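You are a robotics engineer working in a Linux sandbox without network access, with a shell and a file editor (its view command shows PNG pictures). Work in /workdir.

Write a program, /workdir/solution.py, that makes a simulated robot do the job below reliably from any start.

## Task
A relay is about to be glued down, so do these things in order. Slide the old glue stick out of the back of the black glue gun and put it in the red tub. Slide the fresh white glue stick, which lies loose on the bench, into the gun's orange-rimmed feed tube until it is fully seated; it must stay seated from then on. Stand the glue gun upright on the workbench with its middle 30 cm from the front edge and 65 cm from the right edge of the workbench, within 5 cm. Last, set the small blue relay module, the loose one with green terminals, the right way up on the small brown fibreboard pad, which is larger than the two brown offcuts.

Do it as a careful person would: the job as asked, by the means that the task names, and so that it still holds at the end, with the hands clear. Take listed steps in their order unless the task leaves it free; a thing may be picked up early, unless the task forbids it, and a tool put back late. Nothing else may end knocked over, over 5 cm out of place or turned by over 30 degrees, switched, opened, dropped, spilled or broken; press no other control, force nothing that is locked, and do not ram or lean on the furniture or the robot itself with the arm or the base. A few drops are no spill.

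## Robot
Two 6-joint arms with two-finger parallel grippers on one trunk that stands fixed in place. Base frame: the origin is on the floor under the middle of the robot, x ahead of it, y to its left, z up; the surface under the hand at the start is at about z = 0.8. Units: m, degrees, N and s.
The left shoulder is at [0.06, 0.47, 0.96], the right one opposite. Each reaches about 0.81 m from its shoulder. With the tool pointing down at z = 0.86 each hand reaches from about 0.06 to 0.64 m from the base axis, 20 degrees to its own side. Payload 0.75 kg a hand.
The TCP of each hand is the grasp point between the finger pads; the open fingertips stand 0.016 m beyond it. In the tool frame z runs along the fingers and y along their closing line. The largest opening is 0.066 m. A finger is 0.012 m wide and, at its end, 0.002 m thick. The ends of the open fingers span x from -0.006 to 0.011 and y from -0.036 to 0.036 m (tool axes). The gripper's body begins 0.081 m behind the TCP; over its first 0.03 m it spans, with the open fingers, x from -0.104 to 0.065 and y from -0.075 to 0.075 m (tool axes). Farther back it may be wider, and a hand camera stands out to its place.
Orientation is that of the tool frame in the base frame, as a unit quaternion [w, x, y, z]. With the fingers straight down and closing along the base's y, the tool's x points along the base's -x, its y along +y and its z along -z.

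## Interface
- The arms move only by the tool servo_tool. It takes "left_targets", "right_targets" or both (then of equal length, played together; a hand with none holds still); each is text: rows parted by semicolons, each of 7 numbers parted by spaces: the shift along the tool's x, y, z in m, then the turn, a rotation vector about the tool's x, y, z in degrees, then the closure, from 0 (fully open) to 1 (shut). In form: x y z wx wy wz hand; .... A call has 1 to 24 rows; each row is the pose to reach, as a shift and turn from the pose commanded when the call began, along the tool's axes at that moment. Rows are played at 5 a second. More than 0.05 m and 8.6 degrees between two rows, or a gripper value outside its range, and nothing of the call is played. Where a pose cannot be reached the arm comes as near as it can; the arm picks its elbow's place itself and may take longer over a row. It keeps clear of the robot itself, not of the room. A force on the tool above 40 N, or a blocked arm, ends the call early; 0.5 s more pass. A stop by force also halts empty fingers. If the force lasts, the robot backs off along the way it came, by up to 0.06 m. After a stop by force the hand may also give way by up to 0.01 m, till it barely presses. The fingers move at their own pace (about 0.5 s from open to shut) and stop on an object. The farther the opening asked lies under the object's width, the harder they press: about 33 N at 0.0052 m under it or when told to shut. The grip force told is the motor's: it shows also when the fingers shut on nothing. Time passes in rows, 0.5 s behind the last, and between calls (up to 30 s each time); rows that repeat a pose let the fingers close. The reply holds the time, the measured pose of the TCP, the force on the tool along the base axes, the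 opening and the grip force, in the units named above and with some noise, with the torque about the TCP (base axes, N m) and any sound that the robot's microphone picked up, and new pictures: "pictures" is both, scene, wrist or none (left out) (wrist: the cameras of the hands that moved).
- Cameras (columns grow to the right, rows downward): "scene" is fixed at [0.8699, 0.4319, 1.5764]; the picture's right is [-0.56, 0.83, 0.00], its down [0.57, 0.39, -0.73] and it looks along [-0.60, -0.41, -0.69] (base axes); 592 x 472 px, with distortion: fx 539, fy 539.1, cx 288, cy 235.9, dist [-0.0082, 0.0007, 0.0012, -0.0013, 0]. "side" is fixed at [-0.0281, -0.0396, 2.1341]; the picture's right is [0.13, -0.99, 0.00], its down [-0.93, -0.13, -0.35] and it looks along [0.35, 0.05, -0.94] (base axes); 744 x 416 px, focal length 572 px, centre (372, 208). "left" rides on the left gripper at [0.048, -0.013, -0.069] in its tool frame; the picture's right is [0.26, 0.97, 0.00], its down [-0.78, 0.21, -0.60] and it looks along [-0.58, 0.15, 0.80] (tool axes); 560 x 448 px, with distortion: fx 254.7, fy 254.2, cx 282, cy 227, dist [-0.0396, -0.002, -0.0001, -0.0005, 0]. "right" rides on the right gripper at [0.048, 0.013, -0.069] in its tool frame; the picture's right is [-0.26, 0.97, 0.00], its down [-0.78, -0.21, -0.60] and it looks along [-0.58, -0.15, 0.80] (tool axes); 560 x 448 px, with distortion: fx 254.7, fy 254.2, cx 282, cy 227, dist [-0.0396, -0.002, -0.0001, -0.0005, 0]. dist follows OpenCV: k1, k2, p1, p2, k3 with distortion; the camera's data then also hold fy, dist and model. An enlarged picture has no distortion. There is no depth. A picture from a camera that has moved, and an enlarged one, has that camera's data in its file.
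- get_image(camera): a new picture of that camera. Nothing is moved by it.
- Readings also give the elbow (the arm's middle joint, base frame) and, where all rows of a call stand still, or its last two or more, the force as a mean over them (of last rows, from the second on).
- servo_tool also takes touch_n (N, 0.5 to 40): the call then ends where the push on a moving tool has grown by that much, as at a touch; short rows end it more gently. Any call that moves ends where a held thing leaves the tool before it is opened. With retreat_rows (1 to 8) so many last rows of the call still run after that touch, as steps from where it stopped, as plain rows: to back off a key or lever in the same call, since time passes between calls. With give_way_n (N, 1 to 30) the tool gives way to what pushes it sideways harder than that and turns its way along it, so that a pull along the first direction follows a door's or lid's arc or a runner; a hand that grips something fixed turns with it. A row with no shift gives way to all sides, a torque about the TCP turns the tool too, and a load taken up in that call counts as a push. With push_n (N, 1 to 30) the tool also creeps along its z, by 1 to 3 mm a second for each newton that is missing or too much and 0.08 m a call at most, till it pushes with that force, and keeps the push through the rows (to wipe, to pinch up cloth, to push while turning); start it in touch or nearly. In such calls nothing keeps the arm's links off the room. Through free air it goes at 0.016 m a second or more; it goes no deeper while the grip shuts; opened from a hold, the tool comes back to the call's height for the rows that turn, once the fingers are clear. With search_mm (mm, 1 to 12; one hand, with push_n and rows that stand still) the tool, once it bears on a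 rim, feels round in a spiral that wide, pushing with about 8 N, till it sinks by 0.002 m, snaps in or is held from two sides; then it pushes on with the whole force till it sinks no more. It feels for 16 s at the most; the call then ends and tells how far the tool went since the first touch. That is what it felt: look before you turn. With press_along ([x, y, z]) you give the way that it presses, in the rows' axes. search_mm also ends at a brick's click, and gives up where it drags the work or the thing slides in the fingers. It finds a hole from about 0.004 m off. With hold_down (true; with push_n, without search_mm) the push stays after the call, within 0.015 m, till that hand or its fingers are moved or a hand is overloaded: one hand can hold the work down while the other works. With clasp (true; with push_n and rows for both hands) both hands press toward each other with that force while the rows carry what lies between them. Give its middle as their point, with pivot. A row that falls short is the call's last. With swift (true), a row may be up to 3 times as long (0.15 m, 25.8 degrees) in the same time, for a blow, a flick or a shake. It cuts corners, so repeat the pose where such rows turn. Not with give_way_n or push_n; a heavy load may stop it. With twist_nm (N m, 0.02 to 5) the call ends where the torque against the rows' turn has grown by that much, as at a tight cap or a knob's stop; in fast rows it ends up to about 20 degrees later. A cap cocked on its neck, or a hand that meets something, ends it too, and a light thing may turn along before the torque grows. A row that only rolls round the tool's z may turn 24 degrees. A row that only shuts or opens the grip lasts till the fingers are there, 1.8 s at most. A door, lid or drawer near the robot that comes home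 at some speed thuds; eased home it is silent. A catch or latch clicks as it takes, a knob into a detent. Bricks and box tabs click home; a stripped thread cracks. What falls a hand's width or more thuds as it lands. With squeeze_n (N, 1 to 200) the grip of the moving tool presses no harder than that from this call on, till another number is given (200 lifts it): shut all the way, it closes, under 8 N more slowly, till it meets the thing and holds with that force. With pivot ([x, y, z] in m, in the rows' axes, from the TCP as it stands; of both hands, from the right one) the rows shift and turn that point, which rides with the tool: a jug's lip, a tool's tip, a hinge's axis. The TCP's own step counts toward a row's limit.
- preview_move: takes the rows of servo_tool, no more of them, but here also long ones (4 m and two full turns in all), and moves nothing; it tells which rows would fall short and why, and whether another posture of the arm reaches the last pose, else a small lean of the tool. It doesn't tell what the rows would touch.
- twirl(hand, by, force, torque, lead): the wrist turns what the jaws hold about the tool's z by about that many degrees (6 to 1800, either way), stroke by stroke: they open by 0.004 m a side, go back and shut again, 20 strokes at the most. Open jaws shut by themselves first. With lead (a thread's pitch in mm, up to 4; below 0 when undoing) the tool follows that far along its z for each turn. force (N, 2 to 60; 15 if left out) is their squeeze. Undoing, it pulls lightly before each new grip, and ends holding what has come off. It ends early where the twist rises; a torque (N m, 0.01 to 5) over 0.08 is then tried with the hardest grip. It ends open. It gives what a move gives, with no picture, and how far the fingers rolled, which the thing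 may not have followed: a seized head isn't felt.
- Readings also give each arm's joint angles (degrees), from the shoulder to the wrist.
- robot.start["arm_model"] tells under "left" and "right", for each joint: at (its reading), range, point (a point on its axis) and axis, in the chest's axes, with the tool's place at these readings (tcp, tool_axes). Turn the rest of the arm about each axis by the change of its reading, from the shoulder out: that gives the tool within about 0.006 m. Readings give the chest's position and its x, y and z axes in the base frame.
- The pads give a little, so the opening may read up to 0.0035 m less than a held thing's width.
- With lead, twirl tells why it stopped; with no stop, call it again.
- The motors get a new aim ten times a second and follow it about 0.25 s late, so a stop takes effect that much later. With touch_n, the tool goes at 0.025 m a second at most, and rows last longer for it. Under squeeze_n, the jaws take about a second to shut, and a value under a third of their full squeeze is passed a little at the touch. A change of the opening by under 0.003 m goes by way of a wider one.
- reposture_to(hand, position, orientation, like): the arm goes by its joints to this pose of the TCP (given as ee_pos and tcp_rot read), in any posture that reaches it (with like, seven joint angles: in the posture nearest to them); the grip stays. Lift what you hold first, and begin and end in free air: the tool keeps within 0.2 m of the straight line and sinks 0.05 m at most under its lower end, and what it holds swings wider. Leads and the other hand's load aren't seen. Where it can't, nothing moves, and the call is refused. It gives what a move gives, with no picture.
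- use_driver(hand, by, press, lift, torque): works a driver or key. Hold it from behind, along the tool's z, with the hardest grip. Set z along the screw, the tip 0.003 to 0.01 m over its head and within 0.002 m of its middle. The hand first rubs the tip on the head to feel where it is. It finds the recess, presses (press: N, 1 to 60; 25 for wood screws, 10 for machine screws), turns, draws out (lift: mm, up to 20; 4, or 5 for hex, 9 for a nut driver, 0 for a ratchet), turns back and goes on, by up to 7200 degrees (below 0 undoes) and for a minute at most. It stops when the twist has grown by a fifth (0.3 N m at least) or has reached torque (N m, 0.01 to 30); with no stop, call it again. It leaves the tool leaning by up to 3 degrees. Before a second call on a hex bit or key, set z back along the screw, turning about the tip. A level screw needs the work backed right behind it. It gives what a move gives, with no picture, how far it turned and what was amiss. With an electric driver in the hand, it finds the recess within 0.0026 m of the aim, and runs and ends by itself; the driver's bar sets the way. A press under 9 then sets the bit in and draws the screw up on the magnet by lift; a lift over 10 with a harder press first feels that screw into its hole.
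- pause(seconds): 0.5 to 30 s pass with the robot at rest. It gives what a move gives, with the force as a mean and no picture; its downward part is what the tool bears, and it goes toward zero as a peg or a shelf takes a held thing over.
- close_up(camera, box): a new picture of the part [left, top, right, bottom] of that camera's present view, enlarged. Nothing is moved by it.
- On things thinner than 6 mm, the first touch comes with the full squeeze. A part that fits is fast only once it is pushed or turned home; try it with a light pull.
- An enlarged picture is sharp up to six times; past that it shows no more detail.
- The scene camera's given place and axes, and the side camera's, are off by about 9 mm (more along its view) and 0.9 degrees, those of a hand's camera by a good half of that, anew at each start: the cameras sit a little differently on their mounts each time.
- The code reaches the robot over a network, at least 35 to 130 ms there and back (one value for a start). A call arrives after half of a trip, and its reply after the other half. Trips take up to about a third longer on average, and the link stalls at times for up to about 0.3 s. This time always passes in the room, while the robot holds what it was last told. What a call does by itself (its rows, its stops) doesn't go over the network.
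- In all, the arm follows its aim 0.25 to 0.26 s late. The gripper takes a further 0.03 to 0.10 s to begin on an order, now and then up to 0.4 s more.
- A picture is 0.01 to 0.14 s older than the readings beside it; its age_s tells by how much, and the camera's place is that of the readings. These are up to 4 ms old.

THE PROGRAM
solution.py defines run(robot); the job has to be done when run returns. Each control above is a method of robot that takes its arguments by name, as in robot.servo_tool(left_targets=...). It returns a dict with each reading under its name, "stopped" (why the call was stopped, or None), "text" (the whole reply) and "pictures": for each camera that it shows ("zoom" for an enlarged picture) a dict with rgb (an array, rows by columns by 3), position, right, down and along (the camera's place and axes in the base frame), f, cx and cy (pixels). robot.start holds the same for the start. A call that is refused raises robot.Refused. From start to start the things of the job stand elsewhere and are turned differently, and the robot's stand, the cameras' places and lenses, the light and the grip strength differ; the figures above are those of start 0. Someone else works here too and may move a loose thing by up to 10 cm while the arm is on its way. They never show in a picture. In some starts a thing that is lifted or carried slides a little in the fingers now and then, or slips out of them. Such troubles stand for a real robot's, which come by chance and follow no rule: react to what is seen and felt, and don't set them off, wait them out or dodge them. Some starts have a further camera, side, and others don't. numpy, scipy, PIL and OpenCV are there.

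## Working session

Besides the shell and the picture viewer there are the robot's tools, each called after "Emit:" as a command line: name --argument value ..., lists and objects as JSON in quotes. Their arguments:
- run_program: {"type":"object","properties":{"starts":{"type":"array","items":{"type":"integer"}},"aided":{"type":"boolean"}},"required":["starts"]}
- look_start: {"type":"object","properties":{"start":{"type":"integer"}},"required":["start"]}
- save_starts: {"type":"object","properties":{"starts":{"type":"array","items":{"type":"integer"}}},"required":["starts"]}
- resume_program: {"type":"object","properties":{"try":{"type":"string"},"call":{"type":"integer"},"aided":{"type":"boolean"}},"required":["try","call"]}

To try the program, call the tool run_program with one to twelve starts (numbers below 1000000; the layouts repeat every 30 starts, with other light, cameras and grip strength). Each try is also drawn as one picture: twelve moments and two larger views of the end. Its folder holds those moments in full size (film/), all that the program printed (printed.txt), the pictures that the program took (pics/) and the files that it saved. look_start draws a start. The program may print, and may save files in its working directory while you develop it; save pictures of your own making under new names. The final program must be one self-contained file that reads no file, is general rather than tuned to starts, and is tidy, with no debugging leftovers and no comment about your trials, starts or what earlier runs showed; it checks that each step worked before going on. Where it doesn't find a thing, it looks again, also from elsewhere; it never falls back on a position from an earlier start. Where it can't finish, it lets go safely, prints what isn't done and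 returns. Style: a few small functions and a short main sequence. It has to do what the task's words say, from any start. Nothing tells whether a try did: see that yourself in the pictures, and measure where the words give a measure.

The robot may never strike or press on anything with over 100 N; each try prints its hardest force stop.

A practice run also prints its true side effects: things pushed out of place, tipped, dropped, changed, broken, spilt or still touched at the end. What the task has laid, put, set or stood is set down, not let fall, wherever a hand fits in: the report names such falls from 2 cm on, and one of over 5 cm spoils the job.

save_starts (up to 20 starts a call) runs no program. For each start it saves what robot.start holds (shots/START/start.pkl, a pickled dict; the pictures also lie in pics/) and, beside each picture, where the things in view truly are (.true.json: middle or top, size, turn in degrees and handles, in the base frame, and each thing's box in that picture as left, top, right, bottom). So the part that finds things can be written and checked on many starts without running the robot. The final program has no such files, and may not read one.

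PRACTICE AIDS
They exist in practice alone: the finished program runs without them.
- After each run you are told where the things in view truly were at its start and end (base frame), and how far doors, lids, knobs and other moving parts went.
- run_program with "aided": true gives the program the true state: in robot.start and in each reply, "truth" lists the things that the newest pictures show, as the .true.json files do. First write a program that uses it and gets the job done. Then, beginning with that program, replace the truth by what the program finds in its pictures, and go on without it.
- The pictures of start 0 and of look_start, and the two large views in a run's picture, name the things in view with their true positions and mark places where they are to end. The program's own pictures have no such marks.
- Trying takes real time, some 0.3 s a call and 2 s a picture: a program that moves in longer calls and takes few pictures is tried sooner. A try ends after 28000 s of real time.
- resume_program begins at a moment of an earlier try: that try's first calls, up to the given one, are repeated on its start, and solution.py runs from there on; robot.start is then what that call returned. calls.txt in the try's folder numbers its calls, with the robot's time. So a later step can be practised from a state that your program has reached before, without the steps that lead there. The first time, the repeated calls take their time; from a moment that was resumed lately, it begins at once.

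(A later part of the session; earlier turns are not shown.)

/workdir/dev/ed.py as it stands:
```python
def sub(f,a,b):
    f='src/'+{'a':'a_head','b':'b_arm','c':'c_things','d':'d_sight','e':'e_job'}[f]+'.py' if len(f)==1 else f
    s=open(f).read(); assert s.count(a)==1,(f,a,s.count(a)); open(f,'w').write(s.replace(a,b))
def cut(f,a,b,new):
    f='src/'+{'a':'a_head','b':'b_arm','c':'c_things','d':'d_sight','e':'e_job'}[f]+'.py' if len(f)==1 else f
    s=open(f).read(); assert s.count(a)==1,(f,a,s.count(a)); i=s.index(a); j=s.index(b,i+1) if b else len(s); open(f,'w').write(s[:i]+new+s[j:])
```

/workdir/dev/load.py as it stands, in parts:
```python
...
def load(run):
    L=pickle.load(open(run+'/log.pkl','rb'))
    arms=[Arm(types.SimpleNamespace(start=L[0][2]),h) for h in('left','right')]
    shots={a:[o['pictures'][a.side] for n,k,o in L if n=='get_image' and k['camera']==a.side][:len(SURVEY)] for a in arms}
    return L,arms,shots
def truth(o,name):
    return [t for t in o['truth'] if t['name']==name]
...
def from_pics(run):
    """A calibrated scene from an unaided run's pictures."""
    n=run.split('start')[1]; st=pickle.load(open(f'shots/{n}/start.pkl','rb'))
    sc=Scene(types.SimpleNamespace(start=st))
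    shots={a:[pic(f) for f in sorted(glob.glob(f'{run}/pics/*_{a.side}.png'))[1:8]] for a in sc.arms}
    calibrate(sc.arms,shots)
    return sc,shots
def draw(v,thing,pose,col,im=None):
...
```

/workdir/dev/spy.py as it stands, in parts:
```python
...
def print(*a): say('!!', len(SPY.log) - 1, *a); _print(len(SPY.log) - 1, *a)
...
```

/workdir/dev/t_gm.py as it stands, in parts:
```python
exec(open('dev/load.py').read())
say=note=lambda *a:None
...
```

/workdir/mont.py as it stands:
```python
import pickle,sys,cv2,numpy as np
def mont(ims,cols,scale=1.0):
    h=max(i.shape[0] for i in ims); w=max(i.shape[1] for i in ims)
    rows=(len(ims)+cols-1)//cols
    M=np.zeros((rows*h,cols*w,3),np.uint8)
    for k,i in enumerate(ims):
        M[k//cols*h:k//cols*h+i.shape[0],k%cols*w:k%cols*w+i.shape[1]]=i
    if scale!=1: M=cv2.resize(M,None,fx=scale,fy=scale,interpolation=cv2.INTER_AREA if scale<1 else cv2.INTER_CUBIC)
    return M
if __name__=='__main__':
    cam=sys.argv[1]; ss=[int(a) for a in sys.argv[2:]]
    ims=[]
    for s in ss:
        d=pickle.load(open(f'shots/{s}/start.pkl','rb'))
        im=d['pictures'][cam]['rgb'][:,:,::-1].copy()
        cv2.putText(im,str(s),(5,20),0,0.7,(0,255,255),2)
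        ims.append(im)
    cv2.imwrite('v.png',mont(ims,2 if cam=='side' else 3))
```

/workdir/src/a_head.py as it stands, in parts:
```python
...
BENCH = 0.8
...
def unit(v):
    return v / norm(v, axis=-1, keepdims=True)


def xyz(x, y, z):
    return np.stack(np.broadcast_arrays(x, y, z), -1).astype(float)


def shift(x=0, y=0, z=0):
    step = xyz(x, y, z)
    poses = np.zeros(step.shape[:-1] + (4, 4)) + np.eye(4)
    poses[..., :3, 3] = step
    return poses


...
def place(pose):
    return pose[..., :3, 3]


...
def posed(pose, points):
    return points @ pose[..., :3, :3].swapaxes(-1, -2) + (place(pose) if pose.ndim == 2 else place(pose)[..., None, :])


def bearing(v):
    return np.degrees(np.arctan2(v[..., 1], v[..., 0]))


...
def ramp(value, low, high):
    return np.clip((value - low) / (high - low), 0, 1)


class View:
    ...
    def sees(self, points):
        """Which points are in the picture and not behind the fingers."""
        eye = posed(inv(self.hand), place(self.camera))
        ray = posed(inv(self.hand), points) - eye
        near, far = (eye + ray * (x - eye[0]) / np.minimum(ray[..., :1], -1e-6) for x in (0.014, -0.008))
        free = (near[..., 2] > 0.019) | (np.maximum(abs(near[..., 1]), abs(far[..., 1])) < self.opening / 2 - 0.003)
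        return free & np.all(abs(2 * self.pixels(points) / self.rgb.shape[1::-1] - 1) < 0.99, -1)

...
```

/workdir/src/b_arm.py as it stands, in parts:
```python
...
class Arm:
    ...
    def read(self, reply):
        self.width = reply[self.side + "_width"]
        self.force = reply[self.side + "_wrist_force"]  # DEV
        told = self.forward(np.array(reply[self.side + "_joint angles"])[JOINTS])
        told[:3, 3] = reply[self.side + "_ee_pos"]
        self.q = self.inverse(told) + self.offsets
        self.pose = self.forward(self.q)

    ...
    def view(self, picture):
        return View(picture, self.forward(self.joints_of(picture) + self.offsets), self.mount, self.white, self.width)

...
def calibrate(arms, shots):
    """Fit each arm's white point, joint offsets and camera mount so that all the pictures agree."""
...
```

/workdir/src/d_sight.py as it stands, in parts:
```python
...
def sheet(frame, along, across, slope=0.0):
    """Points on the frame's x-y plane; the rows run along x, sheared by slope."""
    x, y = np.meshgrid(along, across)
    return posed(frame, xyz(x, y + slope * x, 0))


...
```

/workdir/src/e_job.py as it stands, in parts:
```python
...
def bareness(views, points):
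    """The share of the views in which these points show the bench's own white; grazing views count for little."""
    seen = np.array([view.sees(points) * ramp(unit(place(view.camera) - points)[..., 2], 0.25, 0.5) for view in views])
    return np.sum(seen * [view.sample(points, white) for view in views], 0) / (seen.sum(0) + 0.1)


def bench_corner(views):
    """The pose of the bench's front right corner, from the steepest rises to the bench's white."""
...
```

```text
truly, at the start (base frame, m): hot glue stick middle [0.671, 0.096, 0.904], turned 113.0 degrees; spent cell tub middle [0.36, -0.158, 0.82], turned -31.0 degrees; hot glue stick middle [0.562, 0.033, 0.804], turned -147.0 degrees; glue gun feed tube top [0.658, 0.125, 0.866], turned -96.0 degrees; glue gun middle [0.669, 0.101, 0.86], turned 113.0 degrees; workbench middle [0.72, 0.21, 0.4], turned -90.0 degrees; relay module middle [0.33, 0.05, 0.808], turned 28.0 degrees; fibreboard mounting pad middle [0.465, 0.194, 0.803], turned -22.0 degrees; fan test button middle [0.588, 0.248, 0.825], slid to -0.0 (shut 0.0, open 0.002); speed dial middle [0.588, 0.305, 0.829], turned to 0.0 degrees (shut 0.0, open 240.0); test button middle [0.616, -0.239, 0.823], slid to -0.0 (shut 0.0, open 0.002); cell tester middle [0.63, -0.21, 0.815], turned -90.0 degrees; cap middle [0.415, -0.5, 0.929], turned -90.0 degrees; charge switch middle [0.588, 0.355, 0.824], turned to -12.0 degrees (shut -12.0, open 12.0); red motor wire middle [0.657, 0.243, 0.838]; glue gun trigger middle [0.668, 0.102, 0.839], turned to -0.0 degrees (shut 0.0, open 16.0)
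truly, at the end (base frame, m): hot glue stick middle [0.355, -0.167, 0.806], turned 108.0 degrees; spent cell tub middle [0.355, -0.16, 0.82], turned -31.0 degrees; hot glue stick middle [0.566, -0.031, 0.903], turned 4.0 degrees; glue gun feed tube top [0.535, -0.033, 0.864], turned -26.0 degrees; glue gun middle [0.561, -0.031, 0.858], turned -178.0 degrees; workbench middle [0.72, 0.21, 0.4], turned -90.0 degrees; relay module middle [0.466, 0.194, 0.814], turned 53.0 degrees; fibreboard mounting pad middle [0.465, 0.194, 0.803], turned -22.0 degrees; cap middle [0.415, -0.5, 0.929], turned -90.0 degrees; bottle of rinse water middle [0.415, -0.5, 0.868], turned -90.0 degrees; flux cleaning toothbrush middle [0.325, -0.55, 0.808], turned -82.0 degrees; lab beaker middle [0.43, -0.605, 0.847], turned -90.0 degrees; load switch middle [0.588, 0.4, 0.824], turned to -12.0 degrees (shut -12.0, open 12.0); charge switch middle [0.588, 0.355, 0.824], turned to -12.0 degrees (shut -12.0, open 12.0)
truly, parts that move: fan test button slides from 0 (shut) to 2 (open) mm: -0 at the start, -0 to -0 on the way, -0 at the end; speed dial turns from 0 (shut) to 240 (open) degrees: 0 at the start, 0 to 0 on the way, 0 at the end; test button slides from 0 (shut) to 2 (open) mm: -0 at the start, -0 to -0 on the way, -0 at the end; charge switch turns from -12 (shut) to 12 (open) degrees: -12 at the start, -12 to -12 on the way, -12 at the end; glue gun trigger turns from 0 (shut) to 16 (open) degrees: -0 at the start, -0 to -0 on the way, -0 at the end; load switch turns from -12 (shut) to 12 (open) degrees: -12 at the start, -12 to -12 on the way, -12 at the end; tester bay spring slides from -2 (shut) to 1 (open) mm: -1.6 at the start, -1.6 to -1.6 on the way, -1.6 at the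 end; centre holder bay spring slides from -2 (shut) to 1 (open) mm: -0.1 at the start, -0.1 to -0.1 on the way, -0.1 at the end

start 231114: the program ran to its end; ended at 581 s after 344 calls; force stops 0; side effects: none; picture: runs/036_start231114/film.png
truly, at the start (base frame, m): hot glue stick middle [0.621, 0.146, 0.904], turned 113.0 degrees; spent cell tub middle [0.416, -0.23, 0.82], turned 56.0 degrees; hot glue stick middle [0.428, -0.005, 0.804], turned 1.0 degrees; glue gun feed tube top [0.608, 0.175, 0.866], turned -96.0 degrees; glue gun middle [0.619, 0.151, 0.86], turned 113.0 degrees; workbench middle [0.67, 0.26, 0.4], turned -90.0 degrees; relay module middle [0.337, -0.117, 0.808], turned -148.0 degrees; fibreboard mounting pad middle [0.386, 0.232, 0.803], turned -79.0 degrees; test button middle [0.566, -0.189, 0.823], slid to -0.0 (shut 0.0, open 0.002); cap middle [0.365, -0.45, 0.929], turned -90.0 degrees; cell tester middle [0.58, -0.16, 0.815], turned -90.0 degrees; bottle of rinse water middle [0.365, -0.45, 0.868], turned -90.0 degrees; fan test button middle [0.538, 0.298, 0.825], slid to -0.0 (shut 0.0, open 0.002); speed dial middle [0.538, 0.355, 0.829], turned to 0.0 degrees (shut 0.0, open 240.0); glue gun trigger middle [0.618, 0.152, 0.839], turned to -0.0 degrees (shut 0.0, open 16.0); red motor wire middle [0.607, 0.293, 0.838]
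truly, at the end (base frame, m): hot glue stick middle [0.414, -0.231, 0.806], turned 87.0 degrees; spent cell tub middle [0.416, -0.23, 0.82], turned 56.0 degrees; hot glue stick middle [0.518, 0.022, 0.903], turned 178.0 degrees; glue gun feed tube top [0.486, 0.023, 0.864], turned -30.0 degrees; glue gun middle [0.513, 0.022, 0.858], turned 179.0 degrees; workbench middle [0.67, 0.26, 0.4], turned -90.0 degrees; relay module middle [0.388, 0.234, 0.814], turned -50.0 degrees; fibreboard mounting pad middle [0.386, 0.232, 0.803], turned -79.0 degrees; cap middle [0.365, -0.45, 0.929], turned -90.0 degrees; bottle of rinse water middle [0.365, -0.45, 0.868], turned -90.0 degrees; lab beaker middle [0.38, -0.555, 0.847], turned -90.0 degrees; flux cleaning toothbrush middle [0.275, -0.5, 0.808], turned -82.0 degrees; load switch middle [0.538, 0.45, 0.824], turned to -12.0 degrees (shut -12.0, open 12.0); charge switch middle [0.538, 0.405, 0.824], turned to -12.0 degrees (shut -12.0, open 12.0); speed dial middle [0.538, 0.355, 0.829], turned to 0.0 degrees (shut 0.0, open 240.0); fan test button middle [0.538, 0.298, 0.825], slid to -0.0 (shut 0.0, open 0.002)
truly, parts that move: test button slides from 0 (shut) to 2 (open) mm: -0 at the start, -0 to -0 on the way, -0 at the end; fan test button slides from 0 (shut) to 2 (open) mm: -0 at the start, -0 to -0 on the way, -0 at the end; speed dial turns from 0 (shut) to 240 (open) degrees: 0 at the start, 0 to 0 on the way, 0 at the end; glue gun trigger turns from 0 (shut) to 16 (open) degrees: -0 at the start, -0 to -0 on the way, -0 at the end; load switch turns from -12 (shut) to 12 (open) degrees: -12 at the start, -12 to -12 on the way, -12 at the end; charge switch turns from -12 (shut) to 12 (open) degrees: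 -12 at the start, -12 to -12 on the way, -12 at the end; tester bay spring slides from -2 (shut) to 1 (open) mm: -1.6 at the start, -1.6 to -1.6 on the way, -1.6 at the end; centre holder bay spring slides from -2 (shut) to 1 (open) mm: -0.1 at the start, -0.1 to -0.1 on the way, -0.1 at the end
While trying to set the relay the right way up on the pad: the relay is not before the fingers

start 238885: the program ran to its end; ended at 563 s after 322 calls; force stops 0; side effects: none; picture: runs/036_start238885/film.png
truly, at the start (base frame, m): hot glue stick middle [0.621, 0.096, 0.904], turned 113.0 degrees; spent cell tub middle [0.37, -0.244, 0.82], turned -167.0 degrees; hot glue stick middle [0.414, -0.029, 0.804], turned -166.0 degrees; glue gun feed tube top [0.608, 0.125, 0.866], turned -96.0 degrees; glue gun middle [0.619, 0.101, 0.86], turned 113.0 degrees; workbench middle [0.67, 0.21, 0.4], turned -90.0 degrees; relay module middle [0.343, 0.085, 0.808], turned 9.0 degrees; fibreboard mounting pad middle [0.418, 0.268, 0.803], turned -121.0 degrees; fan test button middle [0.538, 0.248, 0.825], slid to -0.0 (shut 0.0, open 0.002); speed dial middle [0.538, 0.305, 0.829], turned to 0.0 degrees (shut 0.0, open 240.0); charge switch middle [0.538, 0.355, 0.824], turned to -12.0 degrees (shut -12.0, open 12.0); red motor wire middle [0.607, 0.243, 0.838]; test button middle [0.566, -0.239, 0.823], slid to -0.0 (shut 0.0, open 0.002); battery board middle [0.59, 0.285, 0.822], turned -90.0 degrees; glue gun trigger middle [0.618, 0.102, 0.839], turned to -0.0 degrees (shut 0.0, open 16.0); load switch middle [0.538, 0.4, 0.824], turned to -12.0 degrees (shut -12.0, open 12.0)
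truly, at the end (base frame, m): hot glue stick middle [0.368, -0.245, 0.806], turned -19.0 degrees; spent cell tub middle [0.37, -0.244, 0.82], turned -167.0 degrees; hot glue stick middle [0.498, -0.018, 0.903], turned -5.0 degrees; glue gun feed tube top [0.467, -0.015, 0.864], turned -35.0 degrees; glue gun middle [0.493, -0.018, 0.858], turned 174.0 degrees; workbench middle [0.67, 0.21, 0.4], turned -90.0 degrees; relay module middle [0.418, 0.268, 0.814], turned -30.0 degrees; fibreboard mounting pad middle [0.418, 0.268, 0.803], turned -121.0 degrees; cap middle [0.365, -0.5, 0.929], turned -90.0 degrees; bottle of rinse water middle [0.365, -0.5, 0.868], turned -90.0 degrees; flux cleaning toothbrush middle [0.275, -0.55, 0.808], turned -82.0 degrees; lab beaker middle [0.38, -0.605, 0.847], turned -90.0 degrees; load switch middle [0.538, 0.4, 0.824], turned to -12.0 degrees (shut -12.0, open 12.0); charge switch middle [0.538, 0.355, 0.824], turned to -12.0 degrees (shut -12.0, open 12.0); fibreboard offcut middle [0.53, 0.55, 0.801], turned -20.0 degrees; speed dial middle [0.538, 0.305, 0.829], turned to 0.0 degrees (shut 0.0, open 240.0)
truly, parts that move: fan test button slides from 0 (shut) to 2 (open) mm: -0 at the start, -0 to -0 on the way, -0 at the end; speed dial turns from 0 (shut) to 240 (open) degrees: 0 at the start, 0 to 0 on the way, 0 at the end; charge switch turns from -12 (shut) to 12 (open) degrees: -12 at the start, -12 to -12 on the way, -12 at the end; test button slides from 0 (shut) to 2 (open) mm: -0 at the start, -0 to -0 on the way, -0 at the end; glue gun trigger turns from 0 (shut) to 16 (open) degrees: -0 at the start, -0 to -0 on the way, -0 at the end; load switch turns from -12 (shut) to 12 (open) degrees: -12 at the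 start, -12 to -12 on the way, -12 at the end; back holder bay spring slides from -2 (shut) to 1 (open) mm: -0.1 at the start, -0.1 to -0.1 on the way, -0.1 at the end; tester bay spring slides from -2 (shut) to 1 (open) mm: -1.6 at the start, -1.6 to -1.6 on the way, -1.6 at the end

start 246638: the program ran to its end; ended at 616 s after 353 calls; force stops 0; side effects: none; picture: runs/036_start246638/film.png
truly, at the start (base frame, m): hot glue stick middle [0.621, 0.046, 0.904], turned 113.0 degrees; spent cell tub middle [0.314, -0.297, 0.82], turned -92.0 degrees; hot glue stick middle [0.464, -0.044, 0.804], turned 113.0 degrees; glue gun feed tube top [0.608, 0.075, 0.866], turned -96.0 degrees; glue gun middle [0.619, 0.051, 0.86], turned 113.0 degrees; workbench middle [0.67, 0.16, 0.4], turned -90.0 degrees; relay module middle [0.366, 0.039, 0.808], turned -67.0 degrees; fibreboard mounting pad middle [0.424, 0.189, 0.803], turned -90.0 degrees; test button middle [0.566, -0.289, 0.823], slid to -0.0 (shut 0.0, open 0.002); cell tester middle [0.579, -0.26, 0.815], turned -90.0 degrees; glue gun trigger middle [0.618, 0.052, 0.839], turned to -0.0 degrees (shut 0.0, open 16.0); wired circuit board middle [0.61, 0.65, 0.81], turned -84.0 degrees; heatproof board middle [0.61, 0.64, 0.802], turned -90.0 degrees; reel of solder middle [0.628, 0.81, 0.814], turned -90.0 degrees; cap middle [0.365, -0.55, 0.929], turned -90.0 degrees; fan test button middle [0.538, 0.198, 0.825], slid to -0.0 (shut 0.0, open 0.002)
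truly, at the end (base frame, m): hot glue stick middle [0.317, -0.296, 0.806], turned 57.0 degrees; spent cell tub middle [0.315, -0.296, 0.82], turned -92.0 degrees; hot glue stick middle [0.514, -0.08, 0.903], turned 176.0 degrees; glue gun feed tube top [0.483, -0.079, 0.864], turned -32.0 degrees; glue gun middle [0.509, -0.08, 0.858], turned 177.0 degrees; workbench middle [0.67, 0.16, 0.4], turned -90.0 degrees; relay module middle [0.427, 0.189, 0.814], turned -30.0 degrees; fibreboard mounting pad middle [0.424, 0.189, 0.803], turned -90.0 degrees; cap middle [0.365, -0.55, 0.929], turned -90.0 degrees; bottle of rinse water middle [0.365, -0.55, 0.868], turned -90.0 degrees; flux cleaning toothbrush middle [0.275, -0.6, 0.808], turned -82.0 degrees; lab beaker middle [0.38, -0.655, 0.847], turned -90.0 degrees; load switch middle [0.538, 0.35, 0.824], turned to -12.0 degrees (shut -12.0, open 12.0); charge switch middle [0.538, 0.305, 0.824], turned to -12.0 degrees (shut -12.0, open 12.0); speed dial middle [0.538, 0.255, 0.829], turned to 0.0 degrees (shut 0.0, open 240.0); test button middle [0.566, -0.289, 0.823], slid to -0.0 (shut 0.0, open 0.002)
truly, parts that move: test button slides from 0 (shut) to 2 (open) mm: -0 at the start, -0 to -0 on the way, -0 at the end; glue gun trigger turns from 0 (shut) to 16 (open) degrees: -0 at the start, -0 to -0 on the way, -0 at the end; fan test button slides from 0 (shut) to 2 (open) mm: -0 at the start, -0 to -0 on the way, -0 at the end; load switch turns from -12 (shut) to 12 (open) degrees: -12 at the start, -12 to -12 on the way, -12 at the end; charge switch turns from -12 (shut) to 12 (open) degrees: -12 at the start, -12 to -12 on the way, -12 at the end; speed dial turns from 0 (shut) to 240 (open) degrees: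 0 at the start, 0 to 0 on the way, 0 at the end; tester bay spring slides from -2 (shut) to 1 (open) mm: -1.6 at the start, -1.6 to -1.6 on the way, -1.6 at the end; back holder bay spring slides from -2 (shut) to 1 (open) mm: -0.1 at the start, -0.1 to -0.1 on the way, -0.1 at the end

start 254410: the program ran to its end; ended at 680 s after 376 calls; force stops 0; side effects: none; picture: runs/036_start254410/film.png
truly, at the start (base frame, m): hot glue stick middle [0.671, 0.096, 0.904], turned 113.0 degrees; spent cell tub middle [0.491, -0.232, 0.82], turned 136.0 degrees; hot glue stick middle [0.462, -0.021, 0.804], turned -97.0 degrees; glue gun feed tube top [0.658, 0.125, 0.866], turned -96.0 degrees; glue gun middle [0.669, 0.101, 0.86], turned 113.0 degrees; workbench middle [0.72, 0.21, 0.4], turned -90.0 degrees; relay module middle [0.328, 0.042, 0.808], turned -12.0 degrees; fibreboard mounting pad middle [0.404, 0.218, 0.803], turned 151.0 degrees; fan test button middle [0.588, 0.248, 0.825], slid to -0.0 (shut 0.0, open 0.002); speed dial middle [0.588, 0.305, 0.829], turned to 0.0 degrees (shut 0.0, open 240.0); charge switch middle [0.588, 0.355, 0.824], turned to -12.0 degrees (shut -12.0, open 12.0); red motor wire middle [0.657, 0.243, 0.838]; load switch middle [0.588, 0.4, 0.824], turned to -12.0 degrees (shut -12.0, open 12.0); battery board middle [0.64, 0.285, 0.822], turned -90.0 degrees; black battery wire middle [0.676, 0.248, 0.831]; black current sensor link wire middle [0.662, 0.24, 0.81]
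truly, at the end (base frame, m): hot glue stick middle [0.49, -0.231, 0.806], turned -76.0 degrees; spent cell tub middle [0.491, -0.232, 0.82], turned 136.0 degrees; hot glue stick middle [0.566, -0.031, 0.903], turned -10.0 degrees; glue gun feed tube top [0.536, -0.026, 0.864], turned -38.0 degrees; glue gun middle [0.562, -0.031, 0.858], turned 170.0 degrees; workbench middle [0.72, 0.21, 0.4], turned -90.0 degrees; relay module middle [0.407, 0.215, 0.814], turned 2.0 degrees; fibreboard mounting pad middle [0.404, 0.218, 0.803], turned 151.0 degrees; cap middle [0.415, -0.5, 0.929], turned -90.0 degrees; bottle of rinse water middle [0.415, -0.5, 0.868], turned -90.0 degrees; flux cleaning toothbrush middle [0.325, -0.55, 0.808], turned -82.0 degrees; lab beaker middle [0.43, -0.605, 0.847], turned -90.0 degrees; load switch middle [0.588, 0.4, 0.824], turned to -12.0 degrees (shut -12.0, open 12.0); charge switch middle [0.588, 0.355, 0.824], turned to -12.0 degrees (shut -12.0, open 12.0)
truly, parts that move: fan test button slides from 0 (shut) to 2 (open) mm: -0 at the start, -0 to -0 on the way, -0 at the end; speed dial turns from 0 (shut) to 240 (open) degrees: 0 at the start, 0 to 0 on the way, 0 at the end; charge switch turns from -12 (shut) to 12 (open) degrees: -12 at the start, -12 to -12 on the way, -12 at the end; load switch turns from -12 (shut) to 12 (open) degrees: -12 at the start, -12 to -12 on the way, -12 at the end; glue gun trigger turns from 0 (shut) to 16 (open) degrees: -0 at the start, -0 to -0 on the way, -0 at the end; front holder bay spring slides from -2 (shut) to 1 (open) mm: -0.1 at the start, -0.1 to -0.1 on the way, -0.1 at the end; test button slides from 0 (shut) to 2 (open) mm: -0 at the start, -0 to -0 on the way, -0 at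 the end; tester bay spring slides from -2 (shut) to 1 (open) mm: -1.6 at the start, -1.6 to -1.6 on the way, -1.6 at the end

start 262171: the program ran to its end; ended at 818 s after 452 calls; force stops 0; side effects: none; picture: runs/036_start262171/film.png
truly, at the start (base frame, m): hot glue stick middle [0.671, 0.096, 0.904], turned 113.0 degrees; spent cell tub middle [0.465, -0.225, 0.82], turned 106.0 degrees; hot glue stick middle [0.365, 0.061, 0.804], turned -22.0 degrees; glue gun feed tube top [0.658, 0.125, 0.866], turned -96.0 degrees; glue gun middle [0.669, 0.101, 0.86], turned 113.0 degrees; workbench middle [0.72, 0.21, 0.4], turned -90.0 degrees; relay module middle [0.358, -0.141, 0.808], turned 164.0 degrees; fibreboard mounting pad middle [0.444, 0.214, 0.803], turned 158.0 degrees; fan test button middle [0.588, 0.248, 0.825], slid to -0.0 (shut 0.0, open 0.002); speed dial middle [0.588, 0.305, 0.829], turned to 0.0 degrees (shut 0.0, open 240.0); charge switch middle [0.588, 0.355, 0.824], turned to -12.0 degrees (shut -12.0, open 12.0); red motor wire middle [0.657, 0.243, 0.838]; glue gun trigger middle [0.668, 0.102, 0.839], turned to -0.0 degrees (shut 0.0, open 16.0); battery board middle [0.64, 0.285, 0.822], turned -90.0 degrees; load switch middle [0.588, 0.4, 0.824], turned to -12.0 degrees (shut -12.0, open 12.0); black current sensor link wire middle [0.662, 0.24, 0.81]
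truly, at the end (base frame, m): hot glue stick middle [0.464, -0.224, 0.806], turned -106.0 degrees; spent cell tub middle [0.465, -0.225, 0.82], turned 106.0 degrees; hot glue stick middle [0.57, -0.026, 0.903], turned 0.0 degrees; glue gun feed tube top [0.539, -0.026, 0.864], turned -28.0 degrees; glue gun middle [0.565, -0.026, 0.858], turned -179.0 degrees; workbench middle [0.72, 0.21, 0.4], turned -90.0 degrees; relay module middle [0.445, 0.213, 0.814], turned 172.0 degrees; fibreboard mounting pad middle [0.444, 0.214, 0.803], turned 158.0 degrees; cap middle [0.415, -0.5, 0.929], turned -90.0 degrees; bottle of rinse water middle [0.415, -0.5, 0.868], turned -90.0 degrees; flux cleaning toothbrush middle [0.325, -0.55, 0.808], turned -82.0 degrees; lab beaker middle [0.43, -0.605, 0.847], turned -90.0 degrees; load switch middle [0.588, 0.4, 0.824], turned to -12.0 degrees (shut -12.0, open 12.0); charge switch middle [0.588, 0.355, 0.824], turned to -12.0 degrees (shut -12.0, open 12.0)
truly, parts that move: fan test button slides from 0 (shut) to 2 (open) mm: -0 at the start, -0 to -0 on the way, -0 at the end; speed dial turns from 0 (shut) to 240 (open) degrees: 0 at the start, 0 to 0 on the way, 0 at the end; charge switch turns from -12 (shut) to 12 (open) degrees: -12 at the start, -12 to -12 on the way, -12 at the end; glue gun trigger turns from 0 (shut) to 16 (open) degrees: -0 at the start, -0 to -0 on the way, -0 at the end; load switch turns from -12 (shut) to 12 (open) degrees: -12 at the start, -12 to -12 on the way, -12 at the end; front holder bay spring slides from -2 (shut) to 1 (open) mm: -0.1 at the start, -0.1 to -0.1 on the way, -0.1 at the end; test button slides from 0 (shut) to 2 (open) mm: -0 at the start, -0 to -0 on the way, -0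 at the end; tester bay spring slides from -2 (shut) to 1 (open) mm: -1.6 at the start, -1.6 to -1.6 on the way, -1.6 at the end

start 269943: the program ran to its end; ended at 742 s after 420 calls; force stops 0; side effects: none; picture: runs/036_start269943/film.png
truly, at the start (base frame, m): hot glue stick middle [0.621, 0.096, 0.904], turned 113.0 degrees; spent cell tub middle [0.451, -0.254, 0.82], turned -70.0 degrees; hot glue stick middle [0.524, 0.048, 0.804], turned -124.0 degrees; glue gun feed tube top [0.608, 0.125, 0.866], turned -96.0 degrees; glue gun middle [0.619, 0.101, 0.86], turned 113.0 degrees; workbench middle [0.67, 0.21, 0.4], turned -90.0 degrees; relay module middle [0.283, -0.063, 0.808], turned -156.0 degrees; fibreboard mounting pad middle [0.368, 0.272, 0.803], turned 52.0 degrees; fan test button middle [0.538, 0.248, 0.825], slid to -0.0 (shut 0.0, open 0.002); speed dial middle [0.538, 0.305, 0.829], turned to 0.0 degrees (shut 0.0, open 240.0); charge switch middle [0.538, 0.355, 0.824], turned to -12.0 degrees (shut -12.0, open 12.0); red motor wire middle [0.607, 0.243, 0.838]; battery board middle [0.59, 0.285, 0.822], turned -90.0 degrees; load switch middle [0.538, 0.4, 0.824], turned to -12.0 degrees (shut -12.0, open 12.0); black battery wire middle [0.626, 0.247, 0.831]; black current sensor link wire middle [0.612, 0.24, 0.81]
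truly, at the end (base frame, m): hot glue stick middle [0.451, -0.254, 0.806], turned -100.0 degrees; spent cell tub middle [0.451, -0.254, 0.82], turned -70.0 degrees; hot glue stick middle [0.511, -0.026, 0.903], turned 2.0 degrees; glue gun feed tube top [0.48, -0.027, 0.864], turned -27.0 degrees; glue gun middle [0.507, -0.026, 0.858], turned -178.0 degrees; workbench middle [0.67, 0.21, 0.4], turned -90.0 degrees; relay module middle [0.369, 0.272, 0.814], turned -7.0 degrees; fibreboard mounting pad middle [0.368, 0.272, 0.803], turned 52.0 degrees; cap middle [0.365, -0.5, 0.929], turned -90.0 degrees; bottle of rinse water middle [0.365, -0.5, 0.868], turned -90.0 degrees; flux cleaning toothbrush middle [0.275, -0.55, 0.808], turned -82.0 degrees; lab beaker middle [0.38, -0.605, 0.847], turned -90.0 degrees; load switch middle [0.538, 0.4, 0.824], turned to -12.0 degrees (shut -12.0, open 12.0); charge switch middle [0.538, 0.355, 0.824], turned to -12.0 degrees (shut -12.0, open 12.0); fibreboard offcut middle [0.53, 0.55, 0.801], turned -20.0 degrees; speed dial middle [0.538, 0.305, 0.829], turned to 0.0 degrees (shut 0.0, open 240.0)
truly, parts that move: fan test button slides from 0 (shut) to 2 (open) mm: -0 at the start, -0 to -0 on the way, -0 at the end; speed dial turns from 0 (shut) to 240 (open) degrees: 0 at the start, 0 to 0 on the way, 0 at the end; charge switch turns from -12 (shut) to 12 (open) degrees: -12 at the start, -12 to -12 on the way, -12 at the end; load switch turns from -12 (shut) to 12 (open) degrees: -12 at the start, -12 to -12 on the way, -12 at the end; test button slides from 0 (shut) to 2 (open) mm: -0 at the start, -0 to -0 on the way, -0 at the end; glue gun trigger turns from 0 (shut) to 16 (open) degrees: -0 at the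 start, -0 to -0 on the way, -0 at the end; back holder bay spring slides from -2 (shut) to 1 (open) mm: -0.1 at the start, -0.1 to -0.1 on the way, -0.1 at the end; tester bay spring slides from -2 (shut) to 1 (open) mm: -1.6 at the start, -1.6 to -1.6 on the way, -1.6 at the end

start 277715: the program ran to its end; ended at 613 s after 356 calls; force stops 0; side effects: none; picture: runs/036_start277715/film.png
truly, at the start (base frame, m): hot glue stick middle [0.621, 0.146, 0.904], turned 113.0 degrees; spent cell tub middle [0.404, -0.166, 0.82], turned 87.0 degrees; hot glue stick middle [0.417, -0.008, 0.804], turned 135.0 degrees; glue gun feed tube top [0.608, 0.175, 0.866], turned -96.0 degrees; glue gun middle [0.619, 0.151, 0.86], turned 113.0 degrees; workbench middle [0.67, 0.26, 0.4], turned -90.0 degrees; relay module middle [0.354, 0.102, 0.808], turned -73.0 degrees; fibreboard mounting pad middle [0.376, 0.266, 0.803], turned 55.0 degrees; fan test button middle [0.538, 0.298, 0.825], slid to -0.0 (shut 0.0, open 0.002); speed dial middle [0.538, 0.355, 0.829], turned to 0.0 degrees (shut 0.0, open 240.0); glue gun trigger middle [0.618, 0.152, 0.839], turned to -0.0 degrees (shut 0.0, open 16.0); test button middle [0.566, -0.189, 0.823], slid to -0.0 (shut 0.0, open 0.002); red motor wire middle [0.608, 0.293, 0.838]; cell tester middle [0.579, -0.16, 0.815], turned -90.0 degrees; charge switch middle [0.538, 0.405, 0.824], turned to -12.0 degrees (shut -12.0, open 12.0); lithium cell with the torn sleeve middle [0.626, 0.226, 0.814], turned 92.0 degrees
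truly, at the end (base frame, m): hot glue stick middle [0.401, -0.168, 0.806], turned 118.0 degrees; spent cell tub middle [0.404, -0.166, 0.82], turned 87.0 degrees; hot glue stick middle [0.517, 0.017, 0.903], turned 0.0 degrees; glue gun feed tube top [0.486, 0.018, 0.864], turned -30.0 degrees; glue gun middle [0.512, 0.017, 0.858], turned 179.0 degrees; workbench middle [0.67, 0.26, 0.4], turned -90.0 degrees; relay module middle [0.376, 0.266, 0.814], turned -66.0 degrees; fibreboard mounting pad middle [0.376, 0.266, 0.803], turned 55.0 degrees; cap middle [0.365, -0.45, 0.929], turned -90.0 degrees; bottle of rinse water middle [0.365, -0.45, 0.868], turned -90.0 degrees; flux cleaning toothbrush middle [0.275, -0.5, 0.808], turned -82.0 degrees; lab beaker middle [0.38, -0.555, 0.847], turned -90.0 degrees; load switch middle [0.538, 0.45, 0.824], turned to -12.0 degrees (shut -12.0, open 12.0); charge switch middle [0.538, 0.405, 0.824], turned to -12.0 degrees (shut -12.0, open 12.0); speed dial middle [0.538, 0.355, 0.829], turned to 0.0 degrees (shut 0.0, open 240.0); fan test button middle [0.538, 0.298, 0.825], slid to -0.0 (shut 0.0, open 0.002)
truly, parts that move: fan test button slides from 0 (shut) to 2 (open) mm: -0 at the start, -0 to -0 on the way, -0 at the end; speed dial turns from 0 (shut) to 240 (open) degrees: 0 at the start, 0 to 0 on the way, 0 at the end; glue gun trigger turns from 0 (shut) to 16 (open) degrees: -0 at the start, -0 to -0 on the way, -0 at the end; test button slides from 0 (shut) to 2 (open) mm: -0 at the start, -0 to -0 on the way, -0 at the end; charge switch turns from -12 (shut) to 12 (open) degrees: -12 at the start, -12 to -12 on the way, -12 at the end; load switch turns from -12 (shut) to 12 (open) degrees: -12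 at the start, -12 to -12 on the way, -12 at the end; tester bay spring slides from -2 (shut) to 1 (open) mm: -1.6 at the start, -1.6 to -1.6 on the way, -1.6 at the end; front holder bay spring slides from -2 (shut) to 1 (open) mm: -0.1 at the start, -0.1 to -0.1 on the way, -0.1 at the end

start 285500: the program ran to its end; ended at 728 s after 413 calls; force stops 0; side effects: none; picture: runs/036_start285500/film.png
truly, at the start (base frame, m): hot glue stick middle [0.621, 0.096, 0.904], turned 113.0 degrees; spent cell tub middle [0.426, -0.331, 0.82], turned -69.0 degrees; hot glue stick middle [0.516, 0.002, 0.804], turned -88.0 degrees; glue gun feed tube top [0.608, 0.125, 0.866], turned -96.0 degrees; glue gun middle [0.619, 0.101, 0.86], turned 113.0 degrees; workbench middle [0.67, 0.21, 0.4], turned -90.0 degrees; relay module middle [0.245, -0.038, 0.808], turned 45.0 degrees; fibreboard mounting pad middle [0.346, 0.22, 0.803], turned 56.0 degrees; test button middle [0.566, -0.239, 0.823], slid to -0.0 (shut 0.0, open 0.002); cell tester middle [0.58, -0.21, 0.815], turned -90.0 degrees; fibreboard offcut middle [0.53, 0.55, 0.801], turned -20.0 degrees; wired circuit board middle [0.61, 0.7, 0.81], turned -84.0 degrees; heatproof board middle [0.61, 0.69, 0.802], turned -90.0 degrees; cap middle [0.365, -0.5, 0.929], turned -90.0 degrees; fibreboard offcut middle [0.6, 0.538, 0.801], turned 20.0 degrees; reel of solder middle [0.628, 0.86, 0.814], turned -90.0 degrees
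truly, at the end (base frame, m): hot glue stick middle [0.428, -0.329, 0.806], turned 80.0 degrees; spent cell tub middle [0.426, -0.331, 0.82], turned -69.0 degrees; hot glue stick middle [0.514, -0.029, 0.903], turned -3.0 degrees; glue gun feed tube top [0.483, -0.028, 0.864], turned -32.0 degrees; glue gun middle [0.509, -0.029, 0.858], turned 177.0 degrees; workbench middle [0.67, 0.21, 0.4], turned -90.0 degrees; relay module middle [0.344, 0.22, 0.814], turned 131.0 degrees; fibreboard mounting pad middle [0.346, 0.22, 0.803], turned 56.0 degrees; cap middle [0.365, -0.5, 0.929], turned -90.0 degrees; bottle of rinse water middle [0.365, -0.5, 0.868], turned -90.0 degrees; flux cleaning toothbrush middle [0.275, -0.55, 0.808], turned -82.0 degrees; lab beaker middle [0.38, -0.605, 0.847], turned -90.0 degrees; load switch middle [0.538, 0.4, 0.824], turned to -12.0 degrees (shut -12.0, open 12.0); charge switch middle [0.538, 0.355, 0.824], turned to -12.0 degrees (shut -12.0, open 12.0); fibreboard offcut middle [0.53, 0.55, 0.801], turned -20.0 degrees; speed dial middle [0.538, 0.305, 0.829], turned to 0.0 degrees (shut 0.0, open 240.0)
truly, parts that move: test button slides from 0 (shut) to 2 (open) mm: -0 at the start, -0 to -0 on the way, -0 at the end; load switch turns from -12 (shut) to 12 (open) degrees: -12 at the start, -12 to -12 on the way, -12 at the end; charge switch turns from -12 (shut) to 12 (open) degrees: -12 at the start, -12 to -12 on the way, -12 at the end; speed dial turns from 0 (shut) to 240 (open) degrees: 0 at the start, 0 to 0 on the way, 0 at the end; fan test button slides from 0 (shut) to 2 (open) mm: -0 at the start, -0 to -0 on the way, -0 at the end; glue gun trigger turns from 0 (shut) to 16 (open) degrees: -0 at the start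, -0 to -0 on the way, -0 at the end; back holder bay spring slides from -2 (shut) to 1 (open) mm: -0.1 at the start, -0.1 to -0.1 on the way, -0.1 at the end; tester bay spring slides from -2 (shut) to 1 (open) mm: -1.6 at the start, -1.6 to -1.6 on the way, -1.6 at the end
```

```bash
cd /workdir; ls runs/036_start215568/pics | grep png | sed 's/.png//' | tr '\n' ' '; cat > fm.py <<'E'
import cv2,glob,numpy as np,sys
a=sys.argv[1].split(':'); fs=sorted(glob.glob(f'runs/{int(a[0]):03d}_start{a[1]}/film/*.png'))
ims=[]
for f in fs:
    im=cv2.imread(f); h,w=im.shape[:2]
    c=im[int(h*0.25):,int(w*0.11):int(w*0.75)]
    c=cv2.resize(c,None,fx=440/c.shape[1],fy=440/c.shape[1],interpolation=cv2.INTER_CUBIC); cv2.putText(c,f.split('/')[-1][:-4],(5,20),0,0.7,(0,0,255),2); ims.append(c)
cv2.imwrite('v.png',np.vstack([np.hstack(ims[i:i+4]) for i in (0,4,8)]))
E
python fm.py 36:215568
```

```text
000_left 000_right 000_scene 000_side 007_left 010_left 012_left 014_left 017_left 019_left 022_left 024_right 027_right 029_right 032_right 034_right 036_right 039_right 043_right 048_left 052_left 056_left 100_left 103_zoom 104_left 106_zoom 107_left 129_right 153_left 157_zoom 158_left 160_zoom 161_left 167_right 170_right 173_right 177_right 180_right 196_zoom 198_zoom 221_zoom 223_zoom 226_zoom 228_zoom 232_zoom 234_zoom 237_zoom 239_zoom 262_zoom 264_zoom 276_left 279_zoom 280_left 282_zoom 283_left 287_left 290_left 293_left 330_left 333_zoom 334_left 336_zoom 337_left 340_left 344_left 347_left 350_left 364_left 367_left 370_left 373_left 404_left 407_left 410_left 413_left 416_zoom 417_left 419_zoom 420_left 424_left 427_left 465_left 468_zoom 469_left 471_zoom 472_left 482_left 485_zoom 486_left 488_zoom 489_left 497_left 500_left 508_left 512_left 520_left 523_zoom 524_left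 526_zoom 527_left 535_left 544_left 547_left 555_left 558_left 566_left 569_left 
```

View /workdir/v.png

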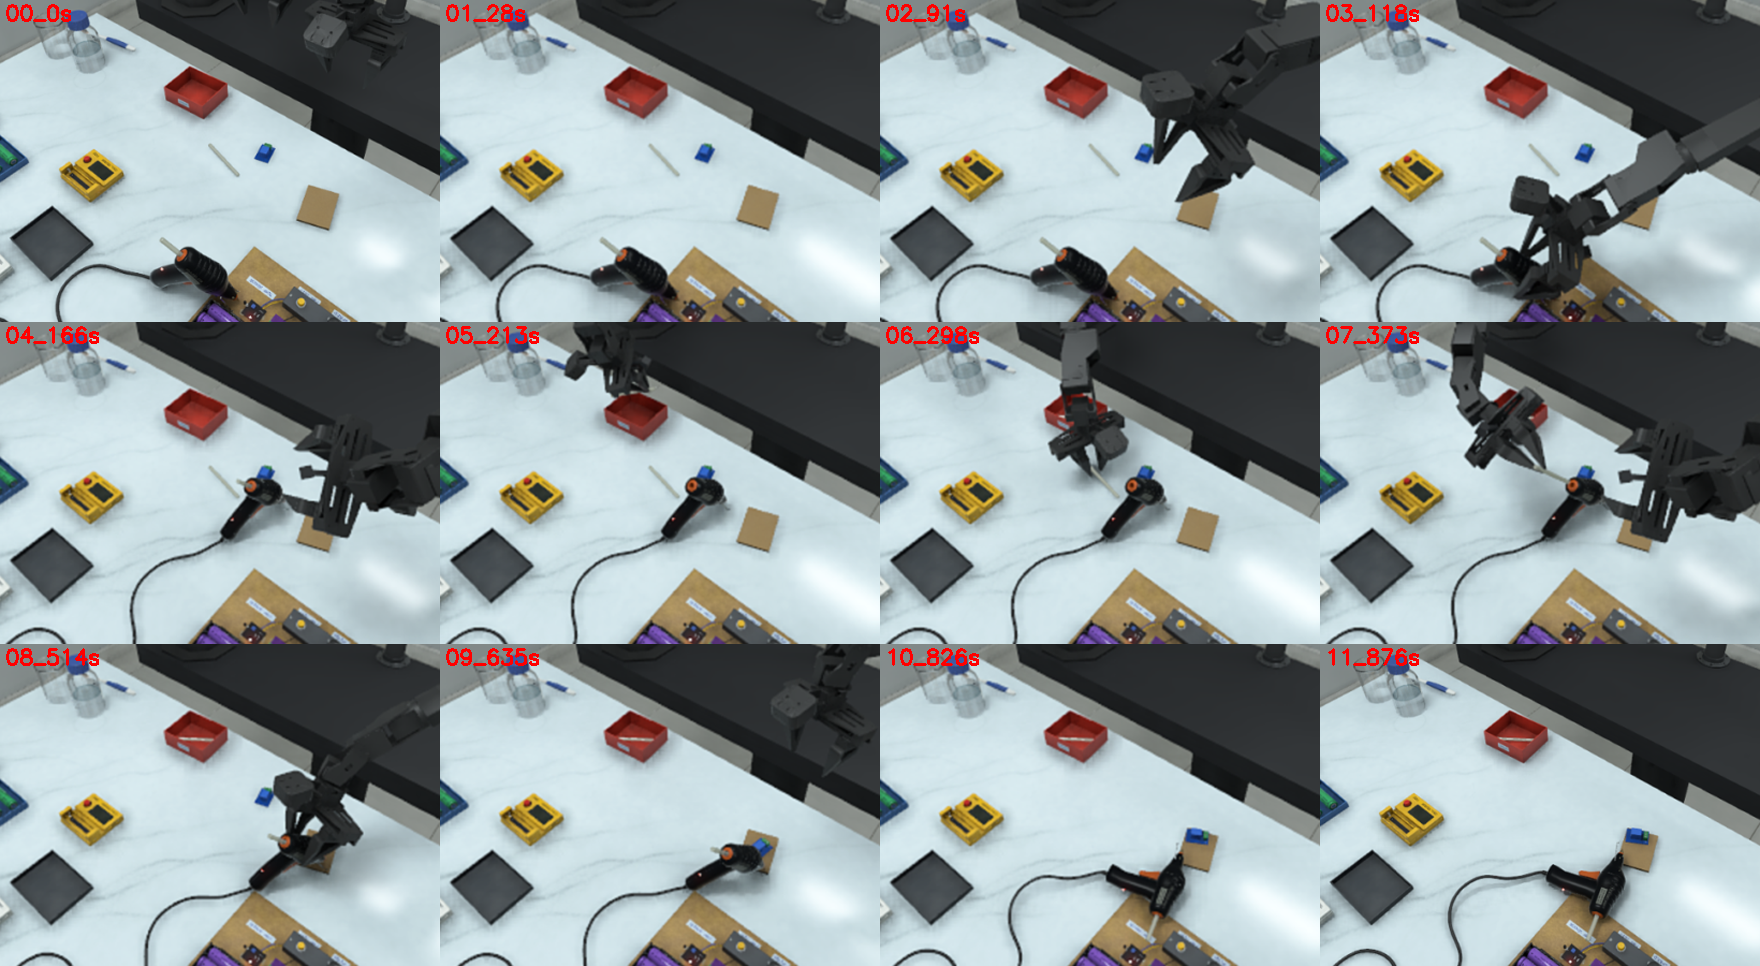

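Emit:
save_starts --starts '[200024,207796,215568,223341,231114,238885,246638,254410,262171,269943,277715,285500]'

```text
shots/200024: start.pkl, pics/000_scene.true.json, pics/000_right.true.json, pics/000_left.true.json, pics/000_side.true.json
shots/207796: start.pkl, pics/000_scene.true.json, pics/000_right.true.json, pics/000_left.true.json, pics/000_side.true.json
shots/215568: start.pkl, pics/000_scene.true.json, pics/000_right.true.json, pics/000_left.true.json, pics/000_side.true.json
shots/223341: start.pkl, pics/000_scene.true.json, pics/000_right.true.json, pics/000_left.true.json, pics/000_side.true.json
shots/231114: start.pkl, pics/000_scene.true.json, pics/000_right.true.json, pics/000_left.true.json, pics/000_side.true.json
shots/238885: start.pkl, pics/000_scene.true.json, pics/000_right.true.json, pics/000_left.true.json, pics/000_side.true.json
shots/246638: start.pkl, pics/000_scene.true.json, pics/000_right.true.json, pics/000_left.true.json, pics/000_side.true.json
shots/254410: start.pkl, pics/000_scene.true.json, pics/000_right.true.json, pics/000_left.true.json, pics/000_side.true.json
shots/262171: start.pkl, pics/000_scene.true.json, pics/000_right.true.json, pics/000_left.true.json, pics/000_side.true.json
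shots/269943: start.pkl, pics/000_scene.true.json, pics/000_right.true.json, pics/000_left.true.json, pics/000_side.true.json
shots/277715: start.pkl, pics/000_scene.true.json, pics/000_right.true.json, pics/000_left.true.json, pics/000_side.true.json
shots/285500: start.pkl, pics/000_scene.true.json, pics/000_right.true.json, pics/000_left.true.json, pics/000_side.true.json
```

```bash
cd /workdir; python - <<'E'
exec(open('dev/ed.py').read())
sub('dev/load.py','''    calibrate(sc.arms,shots)
    return''','''    if os.path.exists(f'shots/{n}/cal.pkl'):
        for a,c in zip(sc.arms,pickle.load(open(f'shots/{n}/cal.pkl','rb'))): a.offsets,a.mount,a.white=c
    else:
        calibrate(sc.arms,shots); pickle.dump([(a.offsets,a.mount,a.white) for a in sc.arms],open(f'shots/{n}/cal.pkl','wb'))
    sc.truth={t['name']:t for t in json.load(open(f'shots/{n}/pics/000_scene.true.json'))['things']}
    return''')
E
cat > dev/t_edge3.py <<'E'
exec(open('dev/load.py').read())
say=note=lambda *a:None
ims=[]
for run in sorted(glob.glob('runs/036*')):
    sc,shots=from_pics(run); views=[a.view(p) for a in sc.arms for p in shots[a]]
    c=bench_corner(views); goal=posed(c,xyz(0.3,0.65,0)); tg=np.array(sc.truth['glue gun']['centre'])-(0.109,0.131,0)
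    print(run,(goal-tg)[:2]*1000,bearing(c[:,0]),flush=True)
    if run[-6:] in ('215568','238885'):
        P=sheet(shift(z=BENCH),np.arange(0,0.9,0.002),np.arange(-1,0.6,0.002))
        b=bareness(views,P); ims.append(cv2.cvtColor(np.uint8(255*b.T),cv2.COLOR_GRAY2BGR))
        seen=np.array([v.sees(P)*ramp(unit(place(v.camera)-P)[...,2],0.25,0.5) for v in views])
        ims.append(cv2.cvtColor(np.uint8(np.clip(50*seen.sum(0).T,0,255)),cv2.COLOR_GRAY2BGR))
cv2.imwrite('v.png',mont(ims,2,1))
E
python dev/t_edge3.py
```

```text
runs/036_start200024 [1.7  1.81] 1.0
runs/036_start207796 [-3.66 -4.83] -1.0
runs/036_start215568 [-71.28 181.49] -1.0
runs/036_start223341 [2.54 3.81] 1.0
runs/036_start231114 [ 0.41 -0.9 ] -1.0
runs/036_start238885 [-4.  2.] 0.0
runs/036_start246638 [-4.  0.] 0.0
runs/036_start254410 [ 2. -2.] 0.0
runs/036_start262171 [-2. -2.] 0.0
runs/036_start269943 [ 0. -2.] 0.0
runs/036_start277715 [ 8. -4.] 0.0
runs/036_start285500 [0. 2.] 0.0
```

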